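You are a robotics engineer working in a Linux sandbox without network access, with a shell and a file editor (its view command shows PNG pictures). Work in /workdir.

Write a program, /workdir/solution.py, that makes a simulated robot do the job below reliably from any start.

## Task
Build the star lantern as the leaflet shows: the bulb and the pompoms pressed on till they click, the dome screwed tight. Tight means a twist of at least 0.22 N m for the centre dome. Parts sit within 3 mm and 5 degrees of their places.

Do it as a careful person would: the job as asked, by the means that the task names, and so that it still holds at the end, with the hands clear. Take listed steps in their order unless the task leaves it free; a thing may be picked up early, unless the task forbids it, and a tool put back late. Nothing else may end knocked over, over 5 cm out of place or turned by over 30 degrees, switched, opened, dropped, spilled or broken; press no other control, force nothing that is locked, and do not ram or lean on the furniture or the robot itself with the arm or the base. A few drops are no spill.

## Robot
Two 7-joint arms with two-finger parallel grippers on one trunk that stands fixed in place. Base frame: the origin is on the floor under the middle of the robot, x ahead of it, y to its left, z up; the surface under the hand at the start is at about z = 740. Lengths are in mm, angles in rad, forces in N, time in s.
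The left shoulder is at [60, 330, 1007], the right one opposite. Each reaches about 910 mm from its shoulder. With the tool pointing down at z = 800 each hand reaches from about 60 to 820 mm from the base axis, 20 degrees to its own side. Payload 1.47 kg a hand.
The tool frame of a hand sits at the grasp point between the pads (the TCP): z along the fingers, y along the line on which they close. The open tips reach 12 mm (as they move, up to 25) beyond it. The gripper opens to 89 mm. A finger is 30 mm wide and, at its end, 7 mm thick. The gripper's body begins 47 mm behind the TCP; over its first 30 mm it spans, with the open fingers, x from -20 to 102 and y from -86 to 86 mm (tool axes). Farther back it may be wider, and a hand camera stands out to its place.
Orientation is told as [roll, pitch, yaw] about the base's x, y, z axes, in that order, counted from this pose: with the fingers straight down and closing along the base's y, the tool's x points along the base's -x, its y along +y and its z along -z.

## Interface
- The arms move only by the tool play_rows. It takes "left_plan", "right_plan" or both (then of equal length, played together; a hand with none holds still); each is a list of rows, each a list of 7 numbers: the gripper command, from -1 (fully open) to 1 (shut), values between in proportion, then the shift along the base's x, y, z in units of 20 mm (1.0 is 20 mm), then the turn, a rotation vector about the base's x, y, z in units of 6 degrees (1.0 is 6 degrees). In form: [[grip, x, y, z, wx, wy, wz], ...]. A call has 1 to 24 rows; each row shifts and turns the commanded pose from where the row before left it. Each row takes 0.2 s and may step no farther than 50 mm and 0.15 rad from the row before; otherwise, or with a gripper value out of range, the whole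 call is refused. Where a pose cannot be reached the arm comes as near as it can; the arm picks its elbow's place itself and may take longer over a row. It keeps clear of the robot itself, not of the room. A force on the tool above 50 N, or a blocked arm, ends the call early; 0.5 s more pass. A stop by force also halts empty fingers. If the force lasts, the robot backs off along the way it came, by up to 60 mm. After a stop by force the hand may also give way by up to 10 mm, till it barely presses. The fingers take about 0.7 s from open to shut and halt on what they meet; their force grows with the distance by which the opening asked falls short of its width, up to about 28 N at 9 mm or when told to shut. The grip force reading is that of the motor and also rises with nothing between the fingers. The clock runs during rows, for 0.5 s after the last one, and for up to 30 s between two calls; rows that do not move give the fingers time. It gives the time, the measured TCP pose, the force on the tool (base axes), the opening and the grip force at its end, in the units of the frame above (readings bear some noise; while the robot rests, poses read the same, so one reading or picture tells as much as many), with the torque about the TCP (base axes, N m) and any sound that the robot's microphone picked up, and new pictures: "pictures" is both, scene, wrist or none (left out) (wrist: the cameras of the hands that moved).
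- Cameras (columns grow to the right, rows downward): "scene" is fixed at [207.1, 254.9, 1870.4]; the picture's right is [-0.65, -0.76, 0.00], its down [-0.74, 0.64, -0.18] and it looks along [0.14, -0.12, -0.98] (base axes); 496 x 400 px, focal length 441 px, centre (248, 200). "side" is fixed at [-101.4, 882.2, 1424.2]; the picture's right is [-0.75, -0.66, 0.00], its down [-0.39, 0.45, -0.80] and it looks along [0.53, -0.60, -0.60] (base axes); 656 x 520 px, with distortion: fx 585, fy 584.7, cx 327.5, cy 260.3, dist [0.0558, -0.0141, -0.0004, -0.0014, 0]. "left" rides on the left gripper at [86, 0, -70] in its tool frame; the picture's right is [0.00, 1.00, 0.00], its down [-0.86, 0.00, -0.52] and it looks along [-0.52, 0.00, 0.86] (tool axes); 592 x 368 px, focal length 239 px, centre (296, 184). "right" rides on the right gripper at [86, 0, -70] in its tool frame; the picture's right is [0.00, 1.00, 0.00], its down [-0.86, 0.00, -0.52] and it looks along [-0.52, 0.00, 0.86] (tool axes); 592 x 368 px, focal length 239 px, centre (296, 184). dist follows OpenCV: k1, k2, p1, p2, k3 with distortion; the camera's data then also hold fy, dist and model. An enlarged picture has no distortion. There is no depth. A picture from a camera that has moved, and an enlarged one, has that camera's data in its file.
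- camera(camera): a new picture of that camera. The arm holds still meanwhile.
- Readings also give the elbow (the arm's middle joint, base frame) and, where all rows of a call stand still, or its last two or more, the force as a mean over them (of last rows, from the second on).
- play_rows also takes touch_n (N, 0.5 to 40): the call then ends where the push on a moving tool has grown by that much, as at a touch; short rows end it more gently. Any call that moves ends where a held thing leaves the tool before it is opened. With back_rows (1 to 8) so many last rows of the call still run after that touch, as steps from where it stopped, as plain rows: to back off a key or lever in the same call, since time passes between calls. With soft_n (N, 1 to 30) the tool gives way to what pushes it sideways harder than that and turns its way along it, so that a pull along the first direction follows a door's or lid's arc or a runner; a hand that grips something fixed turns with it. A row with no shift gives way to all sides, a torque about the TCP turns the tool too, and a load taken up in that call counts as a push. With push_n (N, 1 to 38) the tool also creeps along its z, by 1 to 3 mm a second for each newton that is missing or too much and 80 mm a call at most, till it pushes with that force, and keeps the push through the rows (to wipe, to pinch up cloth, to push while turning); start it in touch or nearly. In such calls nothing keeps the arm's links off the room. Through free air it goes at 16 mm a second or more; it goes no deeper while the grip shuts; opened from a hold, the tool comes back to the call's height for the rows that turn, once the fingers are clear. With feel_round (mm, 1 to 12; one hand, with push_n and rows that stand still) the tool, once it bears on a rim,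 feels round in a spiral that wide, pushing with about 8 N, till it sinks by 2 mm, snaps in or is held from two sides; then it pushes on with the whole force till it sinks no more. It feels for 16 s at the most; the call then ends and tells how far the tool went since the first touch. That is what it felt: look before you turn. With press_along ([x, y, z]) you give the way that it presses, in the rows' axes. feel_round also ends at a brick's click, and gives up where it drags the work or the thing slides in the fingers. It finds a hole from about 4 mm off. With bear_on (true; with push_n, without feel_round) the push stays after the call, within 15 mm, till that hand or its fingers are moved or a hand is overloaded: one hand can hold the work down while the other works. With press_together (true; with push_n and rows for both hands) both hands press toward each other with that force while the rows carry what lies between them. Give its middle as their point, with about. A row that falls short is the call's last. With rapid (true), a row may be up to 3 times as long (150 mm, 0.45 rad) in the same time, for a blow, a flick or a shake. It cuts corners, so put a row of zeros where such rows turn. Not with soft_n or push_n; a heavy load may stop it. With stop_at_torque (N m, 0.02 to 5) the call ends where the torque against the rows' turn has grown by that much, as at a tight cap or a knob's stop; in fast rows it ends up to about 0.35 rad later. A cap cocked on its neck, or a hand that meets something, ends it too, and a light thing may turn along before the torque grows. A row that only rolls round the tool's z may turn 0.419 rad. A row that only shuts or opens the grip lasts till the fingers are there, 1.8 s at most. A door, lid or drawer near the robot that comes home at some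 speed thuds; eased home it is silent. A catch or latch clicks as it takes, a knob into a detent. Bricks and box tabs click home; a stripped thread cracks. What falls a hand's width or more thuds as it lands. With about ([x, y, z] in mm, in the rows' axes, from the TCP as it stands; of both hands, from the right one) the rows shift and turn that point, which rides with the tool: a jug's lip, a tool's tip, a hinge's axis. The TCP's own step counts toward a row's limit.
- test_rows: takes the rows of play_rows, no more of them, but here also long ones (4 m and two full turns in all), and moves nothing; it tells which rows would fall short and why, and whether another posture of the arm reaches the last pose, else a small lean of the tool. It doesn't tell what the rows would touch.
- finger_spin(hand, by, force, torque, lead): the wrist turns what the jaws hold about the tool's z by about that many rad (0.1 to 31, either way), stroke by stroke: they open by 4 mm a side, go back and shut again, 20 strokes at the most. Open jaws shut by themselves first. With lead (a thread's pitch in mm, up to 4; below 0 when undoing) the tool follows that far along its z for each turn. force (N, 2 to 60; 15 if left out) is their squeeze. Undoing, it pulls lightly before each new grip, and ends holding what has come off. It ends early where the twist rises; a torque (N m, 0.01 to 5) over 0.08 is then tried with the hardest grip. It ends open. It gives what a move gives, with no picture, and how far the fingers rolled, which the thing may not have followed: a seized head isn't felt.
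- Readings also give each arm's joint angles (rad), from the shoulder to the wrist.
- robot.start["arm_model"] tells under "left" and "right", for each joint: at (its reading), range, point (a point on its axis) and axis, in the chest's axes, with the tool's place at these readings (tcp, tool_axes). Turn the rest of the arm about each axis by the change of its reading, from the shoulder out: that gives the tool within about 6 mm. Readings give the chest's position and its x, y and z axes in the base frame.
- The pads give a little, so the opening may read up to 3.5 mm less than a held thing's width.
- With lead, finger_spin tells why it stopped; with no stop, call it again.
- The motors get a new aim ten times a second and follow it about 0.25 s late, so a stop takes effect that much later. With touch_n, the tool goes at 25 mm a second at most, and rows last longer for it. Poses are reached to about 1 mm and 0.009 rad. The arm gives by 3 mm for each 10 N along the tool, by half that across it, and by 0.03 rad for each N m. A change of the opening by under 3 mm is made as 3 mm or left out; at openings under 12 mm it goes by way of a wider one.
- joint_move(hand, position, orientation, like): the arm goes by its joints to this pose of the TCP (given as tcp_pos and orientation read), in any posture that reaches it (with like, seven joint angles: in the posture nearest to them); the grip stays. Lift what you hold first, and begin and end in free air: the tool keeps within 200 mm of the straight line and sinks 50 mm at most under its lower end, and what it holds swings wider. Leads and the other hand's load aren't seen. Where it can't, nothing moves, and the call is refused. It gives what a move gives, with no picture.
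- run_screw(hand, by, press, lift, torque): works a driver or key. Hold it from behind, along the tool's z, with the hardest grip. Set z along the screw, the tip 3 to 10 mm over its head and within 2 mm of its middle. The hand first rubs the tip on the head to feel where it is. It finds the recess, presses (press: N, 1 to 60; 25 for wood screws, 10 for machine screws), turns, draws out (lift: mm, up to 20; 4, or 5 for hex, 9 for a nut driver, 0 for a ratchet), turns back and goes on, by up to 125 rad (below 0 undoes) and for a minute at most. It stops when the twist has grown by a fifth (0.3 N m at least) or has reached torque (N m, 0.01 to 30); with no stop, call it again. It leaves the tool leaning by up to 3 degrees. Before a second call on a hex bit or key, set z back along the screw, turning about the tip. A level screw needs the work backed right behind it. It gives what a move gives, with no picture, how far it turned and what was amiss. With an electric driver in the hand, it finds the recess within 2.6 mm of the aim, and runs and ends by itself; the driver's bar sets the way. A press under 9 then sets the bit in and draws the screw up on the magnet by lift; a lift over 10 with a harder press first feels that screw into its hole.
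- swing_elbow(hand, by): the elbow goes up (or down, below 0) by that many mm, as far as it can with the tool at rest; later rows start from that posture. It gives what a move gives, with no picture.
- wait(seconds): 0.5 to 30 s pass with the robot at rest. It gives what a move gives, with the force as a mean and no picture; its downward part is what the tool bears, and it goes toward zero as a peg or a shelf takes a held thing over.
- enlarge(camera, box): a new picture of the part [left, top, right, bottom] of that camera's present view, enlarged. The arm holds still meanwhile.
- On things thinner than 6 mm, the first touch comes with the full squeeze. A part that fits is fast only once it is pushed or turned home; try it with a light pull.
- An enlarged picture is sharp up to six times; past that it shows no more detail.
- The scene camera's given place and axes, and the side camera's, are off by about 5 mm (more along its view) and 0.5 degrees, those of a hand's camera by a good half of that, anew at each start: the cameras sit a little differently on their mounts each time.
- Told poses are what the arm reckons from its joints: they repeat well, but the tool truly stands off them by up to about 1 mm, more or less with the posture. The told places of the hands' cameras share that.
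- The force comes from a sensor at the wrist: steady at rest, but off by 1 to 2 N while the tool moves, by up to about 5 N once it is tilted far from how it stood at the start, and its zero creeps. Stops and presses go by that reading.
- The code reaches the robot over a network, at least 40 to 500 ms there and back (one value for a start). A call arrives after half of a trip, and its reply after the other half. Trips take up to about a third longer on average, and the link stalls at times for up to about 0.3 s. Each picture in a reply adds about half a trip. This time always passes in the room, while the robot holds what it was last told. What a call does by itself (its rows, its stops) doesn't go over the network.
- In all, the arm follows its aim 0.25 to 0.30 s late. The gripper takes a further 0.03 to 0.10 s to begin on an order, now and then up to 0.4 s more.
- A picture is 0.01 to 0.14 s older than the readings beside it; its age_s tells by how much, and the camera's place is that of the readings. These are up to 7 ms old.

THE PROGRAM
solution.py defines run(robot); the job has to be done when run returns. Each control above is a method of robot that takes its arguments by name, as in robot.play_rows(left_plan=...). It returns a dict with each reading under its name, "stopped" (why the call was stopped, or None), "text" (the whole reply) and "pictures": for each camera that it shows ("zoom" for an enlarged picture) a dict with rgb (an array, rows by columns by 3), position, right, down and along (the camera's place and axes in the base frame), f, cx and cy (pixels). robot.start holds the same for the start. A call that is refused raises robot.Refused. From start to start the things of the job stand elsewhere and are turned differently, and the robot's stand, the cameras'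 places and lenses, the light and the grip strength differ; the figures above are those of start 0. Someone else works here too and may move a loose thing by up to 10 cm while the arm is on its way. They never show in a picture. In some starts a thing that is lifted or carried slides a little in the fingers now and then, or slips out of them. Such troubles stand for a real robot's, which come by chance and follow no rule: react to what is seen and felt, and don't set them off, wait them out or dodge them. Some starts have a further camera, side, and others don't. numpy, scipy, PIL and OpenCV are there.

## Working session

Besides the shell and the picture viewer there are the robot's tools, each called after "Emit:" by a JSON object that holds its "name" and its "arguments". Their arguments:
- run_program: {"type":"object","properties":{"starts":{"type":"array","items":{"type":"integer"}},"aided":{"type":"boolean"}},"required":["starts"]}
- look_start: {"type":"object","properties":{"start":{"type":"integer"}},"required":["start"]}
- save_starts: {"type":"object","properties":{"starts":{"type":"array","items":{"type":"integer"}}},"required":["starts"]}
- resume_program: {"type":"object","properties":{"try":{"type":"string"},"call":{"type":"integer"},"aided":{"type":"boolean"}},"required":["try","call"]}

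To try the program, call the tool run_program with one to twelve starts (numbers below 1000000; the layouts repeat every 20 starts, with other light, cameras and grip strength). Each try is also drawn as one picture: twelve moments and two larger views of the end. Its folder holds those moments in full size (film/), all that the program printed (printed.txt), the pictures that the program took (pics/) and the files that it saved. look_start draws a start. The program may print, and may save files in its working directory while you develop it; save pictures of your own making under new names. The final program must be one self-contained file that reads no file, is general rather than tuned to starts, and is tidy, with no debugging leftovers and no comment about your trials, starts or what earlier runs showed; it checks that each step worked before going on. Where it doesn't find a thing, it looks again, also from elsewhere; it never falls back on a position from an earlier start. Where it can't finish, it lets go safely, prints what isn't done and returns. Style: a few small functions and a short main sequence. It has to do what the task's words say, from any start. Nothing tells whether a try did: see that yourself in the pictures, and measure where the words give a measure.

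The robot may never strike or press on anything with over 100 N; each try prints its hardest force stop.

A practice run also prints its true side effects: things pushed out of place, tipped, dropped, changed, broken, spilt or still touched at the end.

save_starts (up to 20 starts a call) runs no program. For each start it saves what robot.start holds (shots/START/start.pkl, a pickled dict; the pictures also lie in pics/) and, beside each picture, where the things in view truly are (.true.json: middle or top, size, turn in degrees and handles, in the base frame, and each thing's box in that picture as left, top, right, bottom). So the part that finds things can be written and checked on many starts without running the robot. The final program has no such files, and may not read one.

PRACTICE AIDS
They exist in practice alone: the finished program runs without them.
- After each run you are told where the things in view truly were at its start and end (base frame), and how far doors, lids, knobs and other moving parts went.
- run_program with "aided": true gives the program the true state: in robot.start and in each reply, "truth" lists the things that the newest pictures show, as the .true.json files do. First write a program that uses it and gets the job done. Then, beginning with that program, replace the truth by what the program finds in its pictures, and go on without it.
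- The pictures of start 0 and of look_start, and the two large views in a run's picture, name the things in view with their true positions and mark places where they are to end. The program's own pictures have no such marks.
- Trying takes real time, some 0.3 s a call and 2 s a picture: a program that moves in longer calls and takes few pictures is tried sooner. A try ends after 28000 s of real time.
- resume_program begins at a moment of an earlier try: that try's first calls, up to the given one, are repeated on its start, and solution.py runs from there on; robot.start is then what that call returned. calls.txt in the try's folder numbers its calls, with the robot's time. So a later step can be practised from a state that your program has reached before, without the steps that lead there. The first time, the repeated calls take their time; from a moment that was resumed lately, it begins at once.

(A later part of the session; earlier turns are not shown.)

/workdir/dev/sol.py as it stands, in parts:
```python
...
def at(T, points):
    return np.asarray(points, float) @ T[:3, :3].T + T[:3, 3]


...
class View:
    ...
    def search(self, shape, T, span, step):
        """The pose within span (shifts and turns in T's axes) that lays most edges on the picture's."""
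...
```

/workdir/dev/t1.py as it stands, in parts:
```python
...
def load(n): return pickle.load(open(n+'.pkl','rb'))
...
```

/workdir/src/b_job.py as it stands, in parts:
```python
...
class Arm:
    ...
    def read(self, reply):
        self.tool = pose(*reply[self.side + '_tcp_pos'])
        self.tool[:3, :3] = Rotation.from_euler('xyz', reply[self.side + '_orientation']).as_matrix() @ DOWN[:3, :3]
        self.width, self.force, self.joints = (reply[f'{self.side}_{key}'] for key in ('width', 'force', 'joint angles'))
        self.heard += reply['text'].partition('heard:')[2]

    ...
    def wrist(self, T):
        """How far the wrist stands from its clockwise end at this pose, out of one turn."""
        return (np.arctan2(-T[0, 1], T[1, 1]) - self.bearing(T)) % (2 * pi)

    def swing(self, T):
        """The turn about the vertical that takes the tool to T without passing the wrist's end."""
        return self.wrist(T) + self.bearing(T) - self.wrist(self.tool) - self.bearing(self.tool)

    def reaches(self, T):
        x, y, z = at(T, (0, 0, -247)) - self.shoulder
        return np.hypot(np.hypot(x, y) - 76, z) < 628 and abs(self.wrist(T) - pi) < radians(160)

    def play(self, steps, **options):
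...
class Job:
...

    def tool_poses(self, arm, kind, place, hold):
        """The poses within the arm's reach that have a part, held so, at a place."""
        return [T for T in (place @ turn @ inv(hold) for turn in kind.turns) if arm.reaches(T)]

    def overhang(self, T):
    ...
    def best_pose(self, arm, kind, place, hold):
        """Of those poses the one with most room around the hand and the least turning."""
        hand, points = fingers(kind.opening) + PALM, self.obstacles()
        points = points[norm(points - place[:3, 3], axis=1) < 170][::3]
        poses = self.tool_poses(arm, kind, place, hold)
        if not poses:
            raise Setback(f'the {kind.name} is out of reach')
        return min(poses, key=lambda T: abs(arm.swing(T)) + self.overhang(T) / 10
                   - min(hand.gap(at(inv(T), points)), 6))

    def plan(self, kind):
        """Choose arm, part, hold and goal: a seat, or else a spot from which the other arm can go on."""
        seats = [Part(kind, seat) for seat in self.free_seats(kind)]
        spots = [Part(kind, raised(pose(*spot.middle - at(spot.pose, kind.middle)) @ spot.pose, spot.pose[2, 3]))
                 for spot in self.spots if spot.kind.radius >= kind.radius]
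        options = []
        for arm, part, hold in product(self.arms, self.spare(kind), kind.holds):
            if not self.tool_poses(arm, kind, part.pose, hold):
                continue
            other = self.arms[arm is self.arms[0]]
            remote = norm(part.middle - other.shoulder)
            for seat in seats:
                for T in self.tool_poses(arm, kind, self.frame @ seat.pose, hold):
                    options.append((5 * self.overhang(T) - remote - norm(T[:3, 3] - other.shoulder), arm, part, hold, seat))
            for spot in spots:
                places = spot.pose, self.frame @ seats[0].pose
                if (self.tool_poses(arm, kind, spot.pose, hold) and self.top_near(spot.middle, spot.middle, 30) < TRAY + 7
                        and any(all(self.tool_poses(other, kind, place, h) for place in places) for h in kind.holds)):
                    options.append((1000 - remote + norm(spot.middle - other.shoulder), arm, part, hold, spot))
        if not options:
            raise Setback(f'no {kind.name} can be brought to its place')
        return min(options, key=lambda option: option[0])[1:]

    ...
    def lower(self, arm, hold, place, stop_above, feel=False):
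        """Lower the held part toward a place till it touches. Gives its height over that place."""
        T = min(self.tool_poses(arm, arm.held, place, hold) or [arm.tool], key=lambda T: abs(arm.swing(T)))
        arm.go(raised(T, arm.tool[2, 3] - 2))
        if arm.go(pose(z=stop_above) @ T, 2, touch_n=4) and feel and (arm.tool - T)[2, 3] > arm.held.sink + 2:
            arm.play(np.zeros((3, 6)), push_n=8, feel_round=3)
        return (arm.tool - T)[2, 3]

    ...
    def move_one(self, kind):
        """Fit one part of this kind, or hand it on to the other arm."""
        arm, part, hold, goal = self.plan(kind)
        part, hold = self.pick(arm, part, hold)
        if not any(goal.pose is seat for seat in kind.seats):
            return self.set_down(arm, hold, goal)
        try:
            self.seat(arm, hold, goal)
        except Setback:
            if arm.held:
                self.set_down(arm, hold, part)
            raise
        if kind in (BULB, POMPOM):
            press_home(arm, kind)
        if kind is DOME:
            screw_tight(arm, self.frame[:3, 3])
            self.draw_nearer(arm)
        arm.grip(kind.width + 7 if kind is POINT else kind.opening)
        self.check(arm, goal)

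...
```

```bash
cd /workdir && cat src/a_vision.py; cat src/z_debug.py; cat build.sh
```

```text
"""Build the star lantern, guided by the hand cameras and by touch.

Poses are 4 x 4 matrices in the base frame, lengths are in mm, angles in rad. Every thing is
known by a model of its edges, which is fitted to the pictures.
"""
from contextlib import suppress
from dataclasses import dataclass
from itertools import product

import cv2
import numpy as np
from numpy import pi, radians
from numpy.linalg import inv, norm
from scipy.spatial import ConvexHull
from scipy.spatial.transform import Rotation

TABLE, TRAY = 740, 744      # heights of the table top and of the trays' floors
TRAVEL = 870                # height of the TCP at which an empty hand clears the lantern
RED, GOLD, GREEN, BLUE = (-40, 18), (20, 65), (95, 180), (195, 245)     # ranges of hue, in degrees


# ---------------------------------------------------------------- geometry

def pose(x=0, y=0, z=0, rx=0, ry=0, rz=0):
    """The pose with this shift and this rotation vector."""
    T = np.eye(4)
    T[:3, :3], T[:3, 3] = Rotation.from_rotvec([rx, ry, rz]).as_matrix(), (x, y, z)
    return T


def at(T, points):
    return np.asarray(points, float) @ T[:3, :3].T + T[:3, 3]


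def unit(v):
    return v / norm(v, axis=-1, keepdims=True).clip(1e-9)


def turn_of(T):
    return Rotation.from_matrix(T[:3, :3]).as_rotvec()


def raised(T, z):
    """The same pose at height z."""
    return pose(z=z - T[2, 3]) @ T


class Shape:
    """Samples along a thing's edges, and the convex solids of which it is made.

    A sample is a point, a step along the edge and the normals of the two faces that meet there.
    These normals are zero at a sharp edge, which shows from all sides.
    """

    def __init__(self, edges=(), solids=()):
        self.edges, self.solids = np.reshape(edges, (-1, 4, 3)), list(solids)
        self.points = self.edges[:, 0]

    def __add__(self, other):
        return Shape(np.vstack([self.edges, other.edges]), self.solids + other.solids)

    def moved(self, T):
        edges, back = self.edges @ T[:3, :3].T, inv(T)
        edges[:, 0] += T[:3, 3]
        return Shape(edges, [(planes @ back, at(T, corners)) for planes, corners in self.solids])

    def hides(self, points, eye):
        rays, hidden = unit(eye - points), np.zeros(len(points), bool)
        for planes, corners in self.solids:
            towards = unit(eye - corners.mean(0))
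            near = (rays @ towards > (unit(eye - corners) @ towards).min()) & ~hidden
            if near.any():
                slope = rays[near] @ planes[:, :3].T + 1e-12
                cut = -(points[near] @ planes[:, :3].T + planes[:, 3] + 0.3) / slope
                hidden[near] = np.where(slope < 0, cut, 0).max(1) < np.where(slope > 0, cut, 1e9).min(1)
        return hidden

    def outline(self, eye, every=1):
        """The samples that show as edges from eye."""
        facing = np.einsum('nij,nj->ni', self.edges[:, 2:], eye - self.points)
        edges = self.edges[facing.prod(1) <= 0][::every]
        return edges[~self.hides(edges[:, 0], eye)]

    def gap(self, points):
        """About how far the nearest of the points is from the solids."""
        return min((points @ p[:, :3].T + p[:, 3]).max(1).min(initial=99) for p, _ in self.solids)


def solid(*corners):
    corners = np.vstack(corners)
    return Shape(solids=[(np.unique(ConvexHull(corners).equations.round(4), axis=0), corners)])


def wire(starts, ends, normals=0):
    """Straight edges, sampled every 2 mm or so."""
    starts, ends = np.reshape(starts, (-1, 3)), np.reshape(ends, (-1, 3))
    counts = np.ceil(norm(ends - starts, axis=1) / 2).astype(int).clip(1)
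    edges = np.zeros((len(starts), 4, 3))
    edges[:, 0], edges[:, 1], edges[:, 2:] = starts, (ends - starts) / counts[:, None], normals
    edges = np.repeat(edges, counts, axis=0)
    edges[:, 0] += edges[:, 1] * np.concatenate([np.arange(n) + 0.5 for n in counts])[:, None]
    return Shape(edges)


def loop(ring):
    return wire(ring, np.roll(ring, -1, 0))


def trim(starts, ends, radius):
    """Thin round beads, each of which shows as two edges."""
    along = unit(ends - starts)
    across = unit(np.cross(along, (0, 0, 1)))
    sides = circle(1, np.arange(12) * pi / 6) @ np.stack([across, np.cross(along, across)], 1)
    faces = np.stack([sides + np.roll(sides, shift, 1) for shift in (1, -1)], 2).reshape(-1, 2, 3)
    return wire(starts[:, None] + radius * sides, ends[:, None] + radius * sides, faces)


def ring(outline, z):
    return np.c_[outline, np.full(len(outline), z)]


def circle(radius, angles=np.arange(24) * pi / 12):
    return radius * np.c_[np.cos(angles), np.sin(angles)]


def loft(*rings, smooth=0.8):
    """The convex body through rings that lie one above the other. Its foot shows as no edge."""
    here = np.array(rings, float)
    after = np.roll(here, -1, 1)
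    faces = unit(np.cross(after[1:] - here[:-1], here[1:] - after[:-1]))
    above = np.vstack([faces[1:], np.broadcast_to([0, 0, 1.0], faces[:1].shape)])
    normals = np.stack([np.r_[faces, faces], np.r_[above, np.roll(faces, 1, 1)]], 2).reshape(-1, 2, 3)
    normals[normals.prod(1).sum(1) < smooth] = 0
    return wire(np.r_[here[1:], here[:-1]], np.r_[after[1:], here[1:]], normals) + solid(*rings)


def lathe(*profile, x=0, y=0):
    return loft(*[ring(circle(r) + (x, y), z) for r, z in profile])


def capped(radius, bottom, shoulder, top):
    """A cylinder with a rounded top."""
    cap = circle(1, np.linspace(0, 1.56, 6)) * (radius, top - shoulder) + (0, shoulder)
    return lathe((radius, bottom), *cap) + rim(radius, bottom)


def rim(radius, z, x=0, y=0):
    return loop(ring(circle(radius) + (x, y), z))


def wedge(base, apex, half_width):
    return np.array([[base, half_width], [base, -half_width], [apex, 0]])


# ---------------------------------------------------------------- the kit and the hand

DOWN = np.diag([-1.0, 1, -1, 1])    # the tool with its fingers down, closing along y
FIFTHS = [pose(rz=k * 2 * pi / 5) for k in range(5)]
ANY_TURN = [pose(rz=k * pi / 12) for k in range(24)]


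def frame_shape():
    """The frame, with its hub at the origin and one arm along x."""
    centres = (132.1, 16.9), (117.2, 16.9), (117.2, -16.9), (132.1, -16.9)
    pad = np.vstack([circle(5, radians([0, 30, 60, 90]) + k * pi / 2) + c for k, c in enumerate(centres)])
    boss = wedge(43.7, 103.5, 24.2)
    arm = (loft(ring(pad, 0), ring(pad, 5), smooth=0.7)
           + wire([(41.5, 30.1, 5), (41.5, -30.1, 5)], [(112.5, 5, 5), (112.5, -5, 5)])
           + loft(ring(boss, 5), ring(boss, 10.4), ring(wedge(45.2, 99.5, 22), 13.6), smooth=0.95)
           + lathe((4.1, 5), (4.1, 21.2), x=125.1) + lathe((2.85, 21.2), (2.85, 29.4), x=125.1)
           + lathe((2.8, 5), (2.8, 18.4), x=124.3, y=14.2) + lathe((2.8, 5), (2.8, 18.4), x=124.3, y=-14.2))
    hub = lathe((27.1, 5), (27.1, 32)) + lathe((18.2, 32), (18.2, 55.4)) + rim(5.1, 56)
    return sum((arm.moved(T) for T in FIFTHS), hub)


def point_shape():
    """A star point, with the middle of its base at the origin and its apex along x."""
    foot, top, peak = ring(wedge(0, 69.3, 28), 0), ring(wedge(0, 69.3, 28), 16.9), np.array([[3.7, 0, 26.7]] * 3)
    shape = solid(foot, top, peak) + loop(foot) + wire(foot, top)
    shape += trim(np.r_[top, top], np.r_[np.roll(top, 1, 0), peak], 0.6)
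    for facet in np.array([top[0], top[2], peak[0]]), np.array([top[1], top[2], peak[0]]):
        inlay = (facet + facet.mean(0)) / 2 + (0, 0, 0.3)
        shape += trim(inlay, np.roll(inlay, 1, 0), 0.4)
    return shape


def arc_shape():
    """A ring arc, with the middle between its holes at the origin and its bulge along x."""
    angles = np.linspace(-0.473, 0.473, 8)
    sides = np.array([ring(circle(r, angles) - (109.1, 0), z) for r in (116.5, 133.8) for z in (0, 16)])
    pieces = [solid(*sides[:, k:k + 2]) for k in range(7)]
    eyes = [lathe((8.4, 0), (8.4, 16), y=y) + rim(3, 16, y=y) for y in (61.5, -61.5)]
    return sum(pieces + eyes, wire(sides[:, :-1], sides[:, 1:]) + trim(sides[1, 1:-1], sides[3, 1:-1], 0.6))


def tip(width):
    """How far the fingertips reach beyond the TCP at this opening."""
    return np.sqrt(55 ** 2 - (width / 2 - 8.9) ** 2) - 30


def box(x, y, z):
    return np.array(list(product(x, y, z)), float)


def fingers(width):
    """Both fingers in the tool frame, with the edges that stand out in the hand's own camera."""
    edges = wire([(14.6, 2.6, -1.3), (16.3, 6.8, -5), (-11, -0.05, -2.1), (-14, -0.05, -6)],
                 [(14.6, 6.2, -1.3), (16.3, 6.8, -12), (11, -0.05, -2.1), (-14, -0.05, -34)])
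    finger = (edges + solid(box((-16, 16), (0, 7), (-40, 0))) + solid(box((-12, 12), (7, 14), (-40, -9)))
              + solid(box((-16, 16), (0, 24), (-36,)), box((-18, 18), (-8, 50), (-66,))))
    finger = finger.moved(pose(y=width / 2, z=tip(width)))
    return finger + finger.moved(np.diag([1.0, -1, 1, 1]))


FRAME = frame_shape()
HOLDER = lathe((11, 0), (11, 8.5)) + rim(11, 0)     # in which the bulb stands on its tray
PALM = solid(box((-20, 102), (-45, 45), (-47, -77)), box((-45, 110), (-45, 45), (-150,)))


@dataclass(eq=False)
class Kind:
    name: str
    shape: Shape
    hues: tuple             # range of a strong colour on it, in degrees; None for a pale thing
    seats: list             # its places on the frame
    grip: tuple             # x and z of the TCP on the part; the fingers close along its x
    width: float            # opening that the fingers read when they hold it
    opening: float          # opening with which they come down over it
    round: bool = True
    sink: float = 0         # how far above its seat it stands when it is first felt

    def __post_init__(self):
        self.middle = (self.shape.points.min(0) + self.shape.points.max(0)) / 2
        self.radius = norm((self.shape.points - self.middle)[:, :2], axis=1).max()
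        self.turns = ANY_TURN if self.round else ANY_TURN[:1]
        self.holds = [inv(pose(self.grip[0], 0, self.grip[1], rz=side) @ DOWN) for side in (pi / 2, -pi / 2)]


@dataclass(eq=False)
class Part:
    kind: Kind
    pose: np.ndarray
    agreement: float = 0    # share of its edges that showed where it was found

    @property
    def middle(self):
        return at(self.pose, self.kind.middle)

    @property
    def shape(self):
        return self.kind.shape.moved(self.pose)

    @property
    def sure(self):
        return self.agreement > (0.58 if self.kind.round else 0.48)


BULB = Kind('bulb', capped(7.85, 8.6, 23.7, 31.8) + rim(7.85, 18.7) + lathe((3.8, 0), (3.8, 8.6)) + rim(3.8, 0),
            None, [pose(z=47)], (0, 37), 16, 45, sink=1.5)
POINT = Kind('star point', point_shape(), RED, [T @ pose(x=41.2, z=5) for T in FIFTHS],
             (34.5, 27.5), 68.8, 84, round=False, sink=10.5)
HALO = Kind('halo disc', lathe((48.2, 0), (48.2, 4.6)) + lathe((24.4, 4.6), (24.4, 14.2)) + rim(48.2, 0)
            + rim(45.65, 4.6) + rim(36.9, 4.6) + rim(33.1, 4.6) + rim(24.4, 4.6) + rim(18.5, 14.2),
            GOLD, [pose(z=31.7)], (0, 29.3), 48.8, 72)
DOME = Kind('dome', capped(23.7, 0, 35.7, 46.8) + rim(23.7, 35.7), GOLD, [pose(z=45.8)], (0, 37), 47.7, 70, sink=6)
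ARC = Kind('ring arc', arc_shape(), GREEN, [T @ pose(rz=pi / 5) @ pose(x=108.5, z=5) for T in FIFTHS],
           (15.8, 28.1), 17.9, 40, round=False)
POMPOM = Kind('pompom', capped(12.6, 0, 11.8, 24.2), GOLD, [T @ pose(x=125.1, z=21.2) for T in FIFTHS],
              (0, 27.7), 24.8, 45, sink=1.2)
STEPS = BULB, POINT, HALO, DOME, ARC, POMPOM


# ---------------------------------------------------------------- seeing

class View:
    """A picture, taken from the pose camera. screen is whatever is known to block the view."""

    def __init__(self, picture, camera, screen):
        self.camera, self.screen, self.f = camera, screen, picture['f']
        self.centre = np.array([picture['cx'], picture['cy']]) - 0.5
        self.rgb = np.ascontiguousarray(picture['rgb'])
        self.size = np.array(self.rgb.shape[1::-1])
        self.colours = cv2.split(cv2.cvtColor(cv2.blur(self.rgb, (3, 3)) / np.float32(255), cv2.COLOR_RGB2HSV))
        self.image = cv2.GaussianBlur(np.sqrt(self.rgb + np.float32(8)), (0, 0), 0.8)
        dy, dx = np.gradient(self.image, axis=(0, 1))
        slopes = np.dstack([norm(c * dx + s * dy, axis=2) for c, s in circle(1, np.arange(8) * pi / 8)])
        slopes = (slopes - 1.5 * np.roll(slopes, 4, 2)).clip(0)
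        self.edginess = np.float32(slopes / (slopes + 0.3))     # by direction of the edge

    def pixels(self, points):
        """Where points, given in the camera's frame, show."""
        return points[..., :2] / points[..., 2:].clip(1) * self.f + self.centre

    def inside(self, pixels):
        return ((pixels > 3) & (pixels < self.size - 4)).all(-1)

    def ground(self, pixels, z):
        """The points at height z that show at these pixels."""
        rays = np.c_[(pixels - self.centre) / self.f, np.ones(len(pixels))] @ self.camera[:3, :3].T
        return self.camera[:3, 3] + rays * (z - self.camera[2, 3]) / rays[:, 2:]

    def outline(self, shape, T, every=1):
        """The visible samples of shape at pose T: points in the camera's frame, normals, lengths."""
        edges = shape.outline(at(inv(T), self.camera[:3, 3]), every)
        edges = edges[~self.screen.hides(at(T, edges[:, 0]), self.camera[:3, 3])]
        seen = inv(self.camera) @ T
        points = at(seen, edges[:, 0])
        steps = self.pixels(at(seen, edges[:, 0] + edges[:, 1])) - self.pixels(points)
        return points, unit(steps)[:, ::-1] * (1, -1), norm(steps, axis=1) * points[:, 2] / self.f

    def search(self, shape, T, span, step):
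        """The pose within span (shifts and turns in T's axes) that lays most edges on the picture's."""
        radius = norm(shape.points, axis=1).mean()
        grids = [np.linspace(-s, s, 2 * int(np.ceil(s * lever / step)) + 1)
                 for s, lever in zip(span, [1, 1, 1, radius, radius, radius])]
        shifts = np.array(list(product(*grids[:3]))) @ T[:3, :3].T
        slack = 2 * int(step / 2 * self.f / at(inv(self.camera) @ T, shape.points.mean(0))[2]) + 1
        edginess = cv2.blur(cv2.dilate(self.edginess, np.ones((slack, slack))), (slack, slack))
        edginess[[0, -1]] = edginess[:, [0, -1]] = 0.1
        best = 0, T
        for turn in product(*grids[3:]):
            turned = T @ pose(0, 0, 0, *turn)
            points, normals, lengths = self.outline(shape, turned, max(1, int(step)))
            pixels = self.pixels(np.float32(shifts @ self.camera[:3, :3])[:, None] + np.float32(points))
            u, v = (pixels + 0.5).astype(int).clip(0, self.size - 1).transpose(2, 0, 1)
            ways = np.rint(np.arctan2(normals[:, 1], normals[:, 0]) * 8 / pi).astype(int) % 8
            scores = edginess[v, u, ways] @ lengths / (lengths.sum() + 10)
            if scores.max() > best[0]:
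                best = scores.max(), pose(*shifts[scores.argmax()]) @ turned
        return best[1]

    def nearest_edges(self, pixels, normals, reach):
        """The offset along each normal to an edge within reach (in pixels), and how clear that is."""
        offsets = np.arange(-np.ceil(2 * reach), np.ceil(2 * reach) + 1) / 2
        lines = pixels[:, None] + offsets[:, None] * normals[:, None]
        colours = sum(cv2.remap(self.image, np.float32(lines + side * normals[:, None, ::-1] * (1, -1)), None,
                                cv2.INTER_LINEAR, borderMode=cv2.BORDER_REPLICATE) for side in (-1.5, 0, 1.5))
        slopes = norm(np.gradient(colours / 3, 0.5, axis=1), axis=2)
        before, here, after, offsets = slopes[:, :-2], slopes[:, 1:-1], slopes[:, 2:], offsets[1:-1]
        peaks = (here >= before) & (here > after) & (here > 0.12)
        best = np.arange(len(here)), (peaks * here / (here + 0.4) * np.exp(-(offsets / reach) ** 2)).argmax(1)
        exact = offsets + (after - before) / (2 * here - before - after).clip(1e-6) / 4
        return (exact * peaks)[best], (peaks * here ** 2 / (here ** 2 + 0.08))[best]

    def refine(self, shape, T, spread, reach=2.0):
        """Pull the edges onto the picture's. Gives the pose and the share of edges that agree."""
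        move, firmness = np.zeros(6), np.diag(1 / np.maximum(spread, 1e-5) ** 2)
        for reach in np.geomspace(reach, 0.6, 4):
            now = T @ pose(*move)
            points, normals, lengths = self.outline(shape, now)
            shown = self.inside(self.pixels(points))
            points, normals, lengths = points[shown], normals[shown], lengths[shown]
            if lengths.sum() < 20:
                return T, 0
            pixel = np.median(points[:, 2]) / self.f
            reach = max(reach, 2.5 * pixel)
            offsets, clear = self.nearest_edges(self.pixels(points), normals, reach / pixel)
            back = inv(now) @ self.camera
            pull = np.c_[normals, -(normals * points[:, :2]).sum(1) / points[:, 2]] @ back[:3, :3].T
            pull = np.c_[pull, np.cross(at(back, points), pull)]
            wanted, change = offsets * points[:, 2] / self.f, np.zeros(6)
            for _ in range(5):
                weights = lengths * clear / (1 + ((wanted - pull @ change) / reach * 2.5) ** 2)
                change = np.linalg.solve(pull.T * weights @ pull + firmness,
                                         pull.T * weights @ wanted - firmness @ move)
            move += change
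        agree = clear * np.exp(-((wanted - pull @ change) / max(0.6, pixel)) ** 2)
        return T @ pose(*move), agree @ lengths / lengths.sum()

    def fit(self, shape, T, span, step=1.5):
        """Search, then refine the same shifts and turns."""
        return self.refine(shape, self.search(shape, T, span, step), span, max(step, 1))

    def cover(self, shape):
        """The pixels that the shape's solids cover."""
        mask = np.zeros(self.rgb.shape[:2], np.uint8)
        for _, corners in shape.solids:
            pixels = self.pixels(at(inv(self.camera), corners))
            cv2.fillConvexPoly(mask, cv2.convexHull(np.int32(pixels.round())), 1)
        return cv2.dilate(mask, np.ones((5, 5))) > 0

    def coloured(self, hues, saturation):
        hue, strength, value = self.colours
        return ((hue - hues[0]) % 360 < hues[1] - hues[0]) & (strength > saturation) & (value > 0.12)

    def patches(self, kind):
        """Sets of pixels with the colour of this kind of part, the largest first."""
        _, strength, value = self.colours
        table = np.median(strength[self.coloured(GREEN, 0.1)]) if kind is ARC else 0.15
        pale = (strength < 0.2) & (value > 0.3) | self.coloured(GOLD, 0.2)
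        mask = self.coloured(kind.hues, table + 0.17) if kind.hues else pale
        _, labels = cv2.connectedComponents(cv2.morphologyEx(np.uint8(mask), cv2.MORPH_CLOSE, np.ones((3, 3))))
        sizes = np.bincount(labels.ravel())[1:]
        return (labels == 1 + label for label in np.argsort(-sizes)[:(sizes > 25).sum()])

    def floor(self, shape):
        """The height of what the shape stands on, by the colour around it: a tray, the table or neither."""
        inner = np.uint8(self.cover(shape))
        around = cv2.dilate(inner, np.ones((15, 15))) > (inner | self.cover(self.screen))
        trays = np.zeros_like(inner)    # filled in, since glare takes the colour from their middles
        for edge in cv2.findContours(np.uint8(self.coloured(BLUE, 0.15)), cv2.RETR_EXTERNAL, cv2.CHAIN_APPROX_SIMPLE)[0]:
            cv2.fillConvexPoly(trays, cv2.convexHull(edge), 1)
        blue, green = trays[around].sum(), self.coloured(GREEN, 0.12)[around].sum()
        return None if blue + green < 0.5 * around.sum() else TRAY if blue > 0.5 * green else TABLE

    def locate(self, part, span, turn):
        """Fit a part anew that may be shifted and turned on what it rests on."""
        kind, centred = part.kind, pose(*part.middle)
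        free = np.array([1, 1, 0, 0, 0, not kind.round])
        shape = (kind.shape + HOLDER if kind is BULB else kind.shape).moved(inv(centred) @ part.pose)
        rough = self.search(shape, centred, free * (span, span, 0, 0, 0, turn), 3)
        T, agreement = self.fit(shape, rough, free * (5, 5, 0, 0, 0, 0.1))
        return Part(kind, T @ inv(centred) @ part.pose, agreement)

    def identify(self, kind, patch):
        """The best fit of this kind of part to a patch of pixels, if its size is right."""
        patch = self.ground(np.argwhere(patch)[:, ::-1], TRAY + kind.middle[2])[:, :2]
        centre, radius = cv2.minEnclosingCircle(np.float32(patch))
        if not 0.35 * kind.radius < radius < 1.5 * np.hypot(kind.radius, kind.middle[2]):
            return None
        part = self.locate(Part(kind, pose(*centre - kind.middle[:2], TRAY)), 8 + abs(radius - kind.radius), pi)
        floor = self.floor(part.shape)
        if floor == TABLE:
            part = self.locate(Part(kind, pose(z=TABLE - TRAY) @ part.pose), 0, 0)
        whole = self.inside(self.pixels(at(inv(self.camera), part.shape.points))).mean() > 0.88
        return Part(kind, part.pose, part.agreement * whole * (1 if floor else 0.7))


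def find_parts(view):
    """The loose parts in a view. Where two fits overlap, the larger and surer one counts."""
    taken, parts = view.cover(view.screen), []
    fits = [view.identify(kind, patch & ~taken)
            for kind in STEPS for patch in view.patches(kind) if (patch & ~taken).sum() > 25]
    for part in sorted(filter(None, fits), key=lambda part: (0.45 - part.agreement) * part.kind.radius):
        cover = view.cover(part.shape)
        if part.sure and (cover & taken).sum() < 0.4 * cover.sum():
            parts.append(part)
            taken |= cover
    return parts


# ================= development logging (not part of the final file)
import pickle as _pk, time as _tm, traceback as _tb, sys as _sys
np.set_printoptions(precision=2, suppress=True, linewidth=200)
_L = []; _REC = []; _S = dict(n=0, pic=0, truth=None, job=None)
def _v6(T): return np.r_[T[:3, 3], np.degrees(turn_of(T))]
def _log(*a):
    with open('log.txt', 'a') as f: f.write(f"[{_S['n']}] " + ' '.join(str(x) for x in a) + '\n')
class _Robot:
    def __init__(s, r): s._r = r; s.start = r.start; s.Refused = r.Refused; _S['truth'] = r.start.get('truth')
    def __getattr__(s, name):
        def call(**kw):
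            o = getattr(s._r, name)(**kw); _S['n'] += 1
            if 'time_s' in o: _S['o'] = o
            if o.get('truth'): _S['truth'] = o['truth']
            if 'heard' in o['text']: _log('   HEARD', o['text'].partition('heard:')[2].split('\n')[0])
            return o
        return call
def _wrap(cls, name, after=None, before=None):
    f = getattr(cls, name) if not isinstance(cls, dict) else cls[name]
    def g(*a, **k):
        if before: before(*a, **k)
        r = f(*a, **k)
        if after: after(r, *a, **k)
        return r
    if isinstance(cls, dict): cls[name] = g
    else: setattr(cls, name, g)
def _go(r, arm, T, *a, **k):
    o = _S['o']; s = arm.side
    _log('   go', s[0], k or '', 'at', arm.tool[:3, 3], 'wr', round(np.degrees(arm.wrist(arm.tool))), 'err', _v6(pose(*-T[:3, 3]) @ arm.tool @ inv(pose(*-T[:3, 3]) @ T)), 'F', o[s + '_force'], 'Tz', o[s + '_torque'][2], 'w', arm.width,
         'q', np.round(o[s + '_joint angles'], 1), str(o['stopped'] or '')[:130])
_wrap(Arm, 'go', _go)
_wrap(Arm, 'play', lambda r, arm, steps, **k: 'push_n' in k and _log('   play', k, len(steps), arm.tool[:3, 3], round(np.degrees(arm.wrist(arm.tool)), 1), _S['o'][arm.side + '_force'], _S['o'][arm.side + '_torque'], r))
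def _pic(r, arm, *box):
    j = _S['job']
    _REC.append(dict(n=_S['n'], side=arm.side, tool=arm.tool, width=arm.width, mount=arm.mount, box=box, truth=_S['truth'], by=_sys._getframe(3).f_code.co_name, pic={k: v for k, v in r.items() if k != 'rgb'},
                     frame=j.frame, fitted=[(p.kind.name, p.pose) for p in j.fitted], loose=[(p.kind.name, p.pose) for p in j.loose], cur=_S.get('cur'), fits=[]))
    cv2.imwrite(f"v{_S['n']:03d}.png", r['rgb'][:, :, ::-1]); _log('  picture', _REC[-1]['by'])
_wrap(Arm, 'picture', _pic)
def _name(sh): return {**{len(k.shape.edges): k.name for k in STEPS}, len((BULB.shape + HOLDER).edges): 'bulb'}.get(len(sh.edges), 'frame' if len(sh.edges) > 5000 else 'fingers')
def _ref(r, view, shape, T, spread, *a):
    by = next(n for n in (_sys._getframe(i).f_code.co_name for i in range(1, 9)) if n not in ('fit', 'locate', 'g', '_ref', 'find_frame', '<genexpr>', 'identify', '<listcomp>'))
    name = _name(shape); W = r[0]
    if name in _KN: W = r[0] @ _origin(_KN[name].shape, shape)
    _REC[-1]['fits'].append((by, name, W, r[1])); q = f'q {r[1]:.2f}'
    if by == 'see_hold': _log('  fit', by, name, _slide(W), q, 'TRUE', _true(_KN[name], W))
    elif by == 'pick': _log('  fit', by, name, _v6(W)[[0, 1, 2, 5]], q, 'TRUE', _true(_KN[name], W))
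    elif name == 'frame': _log('  fit', by, name, _v6(W)[[0, 1, 5]], q)
    elif by != 'find_parts': _log('  fit', by, name, _v6(inv(_REC[-1]['tool'] if by == 'calibrate' else T) @ r[0]), q)
_KN = {k.name: k for k in STEPS}
def _origin(a, b):
    A, B = a.points, b.points[:len(a.points)]; R = Rotation.align_vectors(B - B.mean(0), A - A.mean(0))[0].as_matrix(); T = np.eye(4); T[:3, :3] = R; T[:3, 3] = B.mean(0) - R @ A.mean(0); return T
def _slide(W): return _v6(inv(_REC[-1]['tool'] @ pose(z=15)) @ W @ inv(_S['cur'][2]) @ pose(z=15))
def _true(kind, W):
    c = [np.array(t['centre']) for t in _S['truth'] or [] if t['name'] == kind.name and 'centre' in t]; m = at(W, kind.middle)
    if not c: return None
    d = min(c, key=lambda p: norm(p - m)) - m
    return d @ _REC[-1]['tool'][:3, :3]
_wrap(View, 'refine', _ref)
def _plan(r, job, kind):
    _S['cur'] = (kind.name, r[1].pose, r[2], r[3].pose); _log('PLAN', kind.name, r[0].side, r[1].middle, '->', 'SPOT' if r[3].pose[2, 3] > 500 else 'seat', r[3].middle, 't', _S['o']['time_s'])
_wrap(Job, 'plan', _plan)
_wrap(Job, 'survey', lambda r, job, *a: _log('SURVEY', *[f'{p.kind.name[:2]}{p.agreement:.2f}@{p.middle[0]:.0f},{p.middle[1]:.0f}' for p in job.loose]))
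_wrap(Job, 'lower', lambda r, *a: _log('  lowered to', round(r, 1)))
_wrap(Arm, 'park', lambda r, arm: _log('  parked', arm.side, arm.joints))
_wrap(Job, '__init__', lambda r, job, robot: _S.update(job=job))
_wrap(Setback, '__init__', lambda r, e, *a: _log('SETBACK', *a))
_run = run
def run(robot):
    t = _tm.process_time()
    try: _run(_Robot(robot))
    except Exception: print(_tb.format_exc()[-900:]); _log(_tb.format_exc())
    _log('END cpu', round(_tm.process_time() - t), 'sim', _S['o']['time_s']); _pk.dump(dict(rec=_REC, truth=_S['truth']), open('rec.pkl', 'wb'))
#!/bin/bash
cd /workdir/src; cat a_vision.py b_job.py > ../dev/sol.py; cat ../dev/sol.py "$@" > ../solution.py; python3 -c "import sys; sys.path.insert(0,'..'); import solution"; wc -l ../dev/sol.py
```

```bash
cd /workdir && ls; ls dev; ls -d */ | head -30; python3 - <<'E'
import pickle,glob
p=glob.glob('shots/*/start.pkl')[0]
s=pickle.load(open(p,'rb'))
for side in ('left','right'):
    m=s['arm_model'][side]
    print(side,[ (j['range']) for j in (m['joints'] if 'joints' in m else [])] or m.keys())
E
cat dev/odd.py; cat dev/plan.py
```

```text
build.sh
dev
pics
runs
shots
solution.py
src
start0
tmp
ba.py
ba1.py
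ba2.py
drift.py
errs.py
fing.py
fing2.py
geo.py
hold.py
lg.py
odd.py
plan.py
rv.py
sm.py
sol.py
t1.py
t10.py
t2.py
t3.py
t4.py
t5.py
t6.py
t7.py
t8.py
t9.py
tri.py
dev/
pics/
runs/
shots/
src/
start0/
tmp/
left dict_keys(['at', 'range', 'point', 'axis', 'slides', 'tcp', 'tool_axes'])
right dict_keys(['at', 'range', 'point', 'axis', 'slides', 'tcp', 'tool_axes'])
import re,sys,subprocess
# only the unusual lines of sm.py
out=subprocess.run(['python3','/workdir/dev/sm.py',sys.argv[1]],capture_output=True,text=True).stdout
sink=dict(bulb=1.5,star=9.5,halo=0,dome=6,ring=0,pomp=1.4); nf=0
for l in out.split('\n'):
    if l.startswith('=='): print(l[5:],end=' '); continue
    if 'END' in l: print(l); continue
    if not l.strip(): continue
    k=l.split()[1]; why=[]
    if '!!' in l or 'Error' in l or k not in sink: why.append('!')
    else:
        if l.count(' f.')>4 or l.count(' c.')>1 or l.count(' low')>1: why.append('retry')
        if 'F35' in l or 'F40' in l or (k=='pomp' and 'F24' in l): why.append('force')
        for m in re.findall(r'h\.\d\d\((.*?)\)',l)[:1]:
            v=[abs(float(x)) for x in m.split(',')]
            if v[0]>3 or v[1]>3: why.append('slide')
        h=[int(x) for x in re.findall(r' h\.(\d\d)',l)]
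        if h and (h[-1]>h[-2]+7 or max(h)<62): why.append('hold')
        if any(int(x)<58 for x in re.findall(r' [pc]\.(\d\d)',l)): why.append('weak')
        if any(abs(float(x)-sink[k])>2.3 for x in re.findall(r'low(-?[\d.]+)',l)) and '>' not in l: why.append('height')
    if why: print('\n   ',','.join(why),l,end=' ')
print('FEEL',out.count('FEEL'),{k:sum(1 for l in out.split('\n') if 'FEEL' in l and k in l) for k in sink})
from rv import *
import json
def layout(s):
    T={}
    for f in glob.glob(f'/workdir/shots/{s}/pics/*.true.json'):
        d=json.load(open(f)); d=d['things'] if isinstance(d,dict) and 'things' in d else d
        for t in d:
            c=t.get('centre') or t.get('middle'); T[(t['name'],tuple(c))]=t
    return T
class Rb: pass
for s in range(20):
    L=layout(s); rb=Rb(); rb.start=pickle.load(open(f'/workdir/shots/{s}/start.pkl','rb')); j=Job(rb)
    for (n,c),t in L.items():
        yaw=radians(t.get('yaw',t.get('turn',0)))
        if n=='lantern frame': j.frame=pose(c[0],c[1],740,rz=yaw+pi/2)@pose(x=-8)
        else: k=KN[n]; j.loose.append(Part(k,pose(c[0],c[1],744,rz=yaw)@pose(*-k.middle[:2]),1))
    P=sorted([p for p in j.loose if p.kind is POMPOM],key=lambda p:p.middle[0])
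    if len(P)==4: j.loose.append(Part(POMPOM,pose(*(P[3].middle-P[2].middle))@P[3].pose,1))
    out=''
    for kind in (POINT,HALO,ARC,POMPOM):
        n=0
        while j.free_seats(kind) and n<12:
            n+=1
            try: arm,part,hold,goal=j.plan(kind)
            except Setback as e: out+=' FAIL '; break
            j.loose.remove(part); j.spots.append(part)
            if goal.pose[2,3]>500: j.loose.append(Part(kind,goal.pose,1)); out+=arm.side[0].upper()+'>'
            else:
                T=j.best_pose(arm,kind,j.frame@goal.pose,hold); j.fitted.append(goal); out+=arm.side[0]+('!%d'%j.overhang(T) if j.overhang(T)>30 else '')
        out+=' '
    print(s,v6(j.frame)[[0,1,5]].round(),out)
```

```bash
cd /workdir && ls runs | tail -30; python3 - <<'E'
import pickle,glob,re,numpy as np
p=glob.glob('shots/*/start.pkl')[0]
s=pickle.load(open(p,'rb'))
for side in ('left','right'): print(s['arm_model'][side]['range'])
rows=[]
for f in glob.glob('runs/020*/log.txt')+glob.glob('runs/018*/log.txt'):
    for l in open(f):
        m=re.search(r'go (\w).* wr (\d+) .* q \[(.*?)\]',l)
        if m:
            q=list(map(float,m.group(3).replace(',',' ').split())); rows.append([m.group(1)=='l',int(m.group(2))]+q)
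r=np.array(rows); print(len(r))
for side in (1,0):
    a=r[r[:,0]==side]
    for sg in (1,-1):
        d=np.degrees(a[:,8])*sg-a[:,1]
        print(side,sg,np.percentile(d,[0,1,10,50,90,99,100]).round())
    print('q7',a[:,8].min(),a[:,8].max(),'wr',a[:,1].min(),a[:,1].max())
E
cd dev; python3 plan.py
```

```text
015_start7
016_start1
016_start12
016_start8
017_start8
018_start1
018_start10
018_start13
018_start15
018_start19
018_start2
018_start3
018_start4
018_start5
018_start6
018_start7
018_start9
019_start7
020_start0
020_start1
020_start11
020_start14
020_start16
020_start17
020_start18
020_start4
020_start5
020_start6
020_start7
020_start9
[[-3.05433, 3.05433], [-2.02458, 2.05949], [-3.05433, 3.05433], [-0.05236, 3.15905], [-3.05433, 3.05433], [-1.65806, 3.10669], [-3.05433, 3.05433]]
[[-3.05433, 3.05433], [-2.02458, 2.05949], [-3.05433, 3.05433], [-0.05236, 3.15905], [-3.05433, 3.05433], [-1.65806, 3.10669], [-3.05433, 3.05433]]
4674
1 1 [-230. -215. -194. -174. -159. -143. -133.]
1 -1 [-518. -505. -479. -209.   72.  148.  156.]
q7 -3.1 3.1 wr 22.0 340.0
0 1 [-470. -464. -396.  -90.   57.  131.  150.]
0 -1 [-232. -220. -207. -191. -177. -166. -145.]
q7 -2.5 3.0 wr 20.0 335.0
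0 [492. 225.   1.] lllll l lllll lrll!30r 
1 [603. 157.   0.] lllll l lrlrl rrlR>l!30R>l 
2 [505. 234.   1.] lllll l lllll lrlrl!30 
3 [477. 229.  -3.] lllll l lllll lrllr 
4 [478. 190.  -8.] lllll l llllr rlrll 
5 [515. 168.   1.] lllll l llrll rlrrl!30 
6 [464. 195.   1.] lllll l llllr rlrll!30 
7 [412. 231.  -1.] lllll l lllll llrlr 
8 [558. 118.  -8.] lllll l rlrll rrrR>lR>l 
9 [457. 235.   1.] lllll l lllll llrl!30r 
10 [527. 151.  -8.] lllll l lrlrl rrrR>lR>l 
11 [443. 231.   5.] lllll l lllll lrll!32r 
12 [454. 276.  -6.] lllll l lllll lll!33ll 
13 [557. 164.   2.] lllll l lrlrl rrlrR>l!31 
14 [439. 162.  -6.] lllll l lllrl rlrrl 
15 [562. 139.   3.] lllll l rllrl rrrlR>l!31 
16 [506. 178.   6.] lllll l llrll rlrrl!32 
17 [503. 209.   0.] lllll l llrll rlrrl!30 
18 [465. 150.   4.] lllll l llrlr rrlrl 
19 [555. 186.  -6.] lllll l llrll rlrlR>l 
```

```bash
cd /workdir && cp -r src tmp/src_020 && python3 - <<'E'
p='src/b_job.py'; s=open(p).read()
def rep(a,b):
    global s
    assert s.count(a)==1,a
    s=s.replace(a,b)
rep('''    def reaches(self, T):
        x, y, z = at(T, (0, 0, -247)) - self.shoulder
        return np.hypot(np.hypot(x, y) - 76, z) < 628 and abs(self.wrist(T) - pi) < radians(160)
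''','''    def reaches(self, T, slack=0):
        """Whether T lies in the arm's easy range, widened by slack (in mm and degrees)."""
        x, y, z = at(T, (0, 0, -247)) - self.shoulder
        return np.hypot(np.hypot(x, y) - 76, z) < 628 + slack and abs(self.wrist(T) - pi) < radians(158 + slack)
''')
rep('''    def tool_poses(self, arm, kind, place, hold):
        """The poses within the arm's reach that have a part, held so, at a place."""
        return [T for T in (place @ turn @ inv(hold) for turn in kind.turns) if arm.reaches(T)]
''','''    def tool_poses(self, arm, kind, place, hold, slack=0):
        """The poses within the arm's reach that have a part, held so, at a place."""
        return [T for T in (place @ turn @ inv(hold) for turn in kind.turns) if arm.reaches(T, slack)]
''')
rep('''        poses = self.tool_poses(arm, kind, place, hold)
        if not poses:
''','''        poses = self.tool_poses(arm, kind, place, hold) or self.tool_poses(arm, kind, place, hold, 7)
        if not poses:
''')
rep('''        T = min(self.tool_poses(arm, arm.held, place, hold) or [arm.tool], key=lambda T: abs(arm.swing(T)))
''','''        T = min((place @ turn @ inv(hold) for turn in arm.held.turns), key=lambda T: abs(arm.swing(T)))
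''')
rep('''a seat, or else a spot from which the other arm can go on."""''','''a seat, or else a spot from which one of the arms can go on."""''')
rep('''                        and any(all(self.tool_poses(other, kind, place, h) for place in places) for h in kind.holds)):
''','''                        and any(all(self.tool_poses(each, kind, place, way) for place in places)
                                for each, way in product(self.arms, kind.holds))):
''')
rep('"""Fit one part of this kind, or hand it on to the other arm."""','"""Fit one part of this kind, or put it where it can be taken from there."""')
open(p,'w').write(s)
E
./build.sh z_debug.py; cd dev; python3 plan.py
```

```text
898 ../dev/sol.py
0 [492. 225.   1.] lllll l lllll lrll!30r 
1 [603. 157.   0.] lllll l lrlrl rrlR>l!30R>l 
2 [505. 234.   1.] lllll l lllll lrlrl!30 
3 [477. 229.  -3.] lllll l lllll lrllr 
4 [478. 190.  -8.] lllll l llllr rlrll 
5 [515. 168.   1.] lllll l llrll rlrrl!30 
6 [464. 195.   1.] lllll l llllr rlrll!30 
7 [412. 231.  -1.] lllll l lllll llrlr 
8 [558. 118.  -8.] lllll l rlrll rrrR>lR>l 
9 [457. 235.   1.] lllll l lllll llrl!30r 
10 [527. 151.  -8.] lllll l lrlrl rrrR>lR>l 
11 [443. 231.   5.] lllll l lllll lrll!32r 
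12 [454. 276.  -6.] lllll l lllll lll!33ll 
13 [557. 164.   2.] lllll l lrlrl rrlrR>l!31 
14 [439. 162.  -6.] lllll l lllrl rlrrl 
15 [562. 139.   3.] lllll l rllrl rrrlR>l!31 
16 [506. 178.   6.] lllll l llrll rlrrl!32 
17 [503. 209.   0.] lllll l llrll rlrrl!30 
18 [465. 150.   4.] lllll l llrlr rrlrl!31 
19 [555. 186.  -6.] lllll l llrll rlrlR>l 
```

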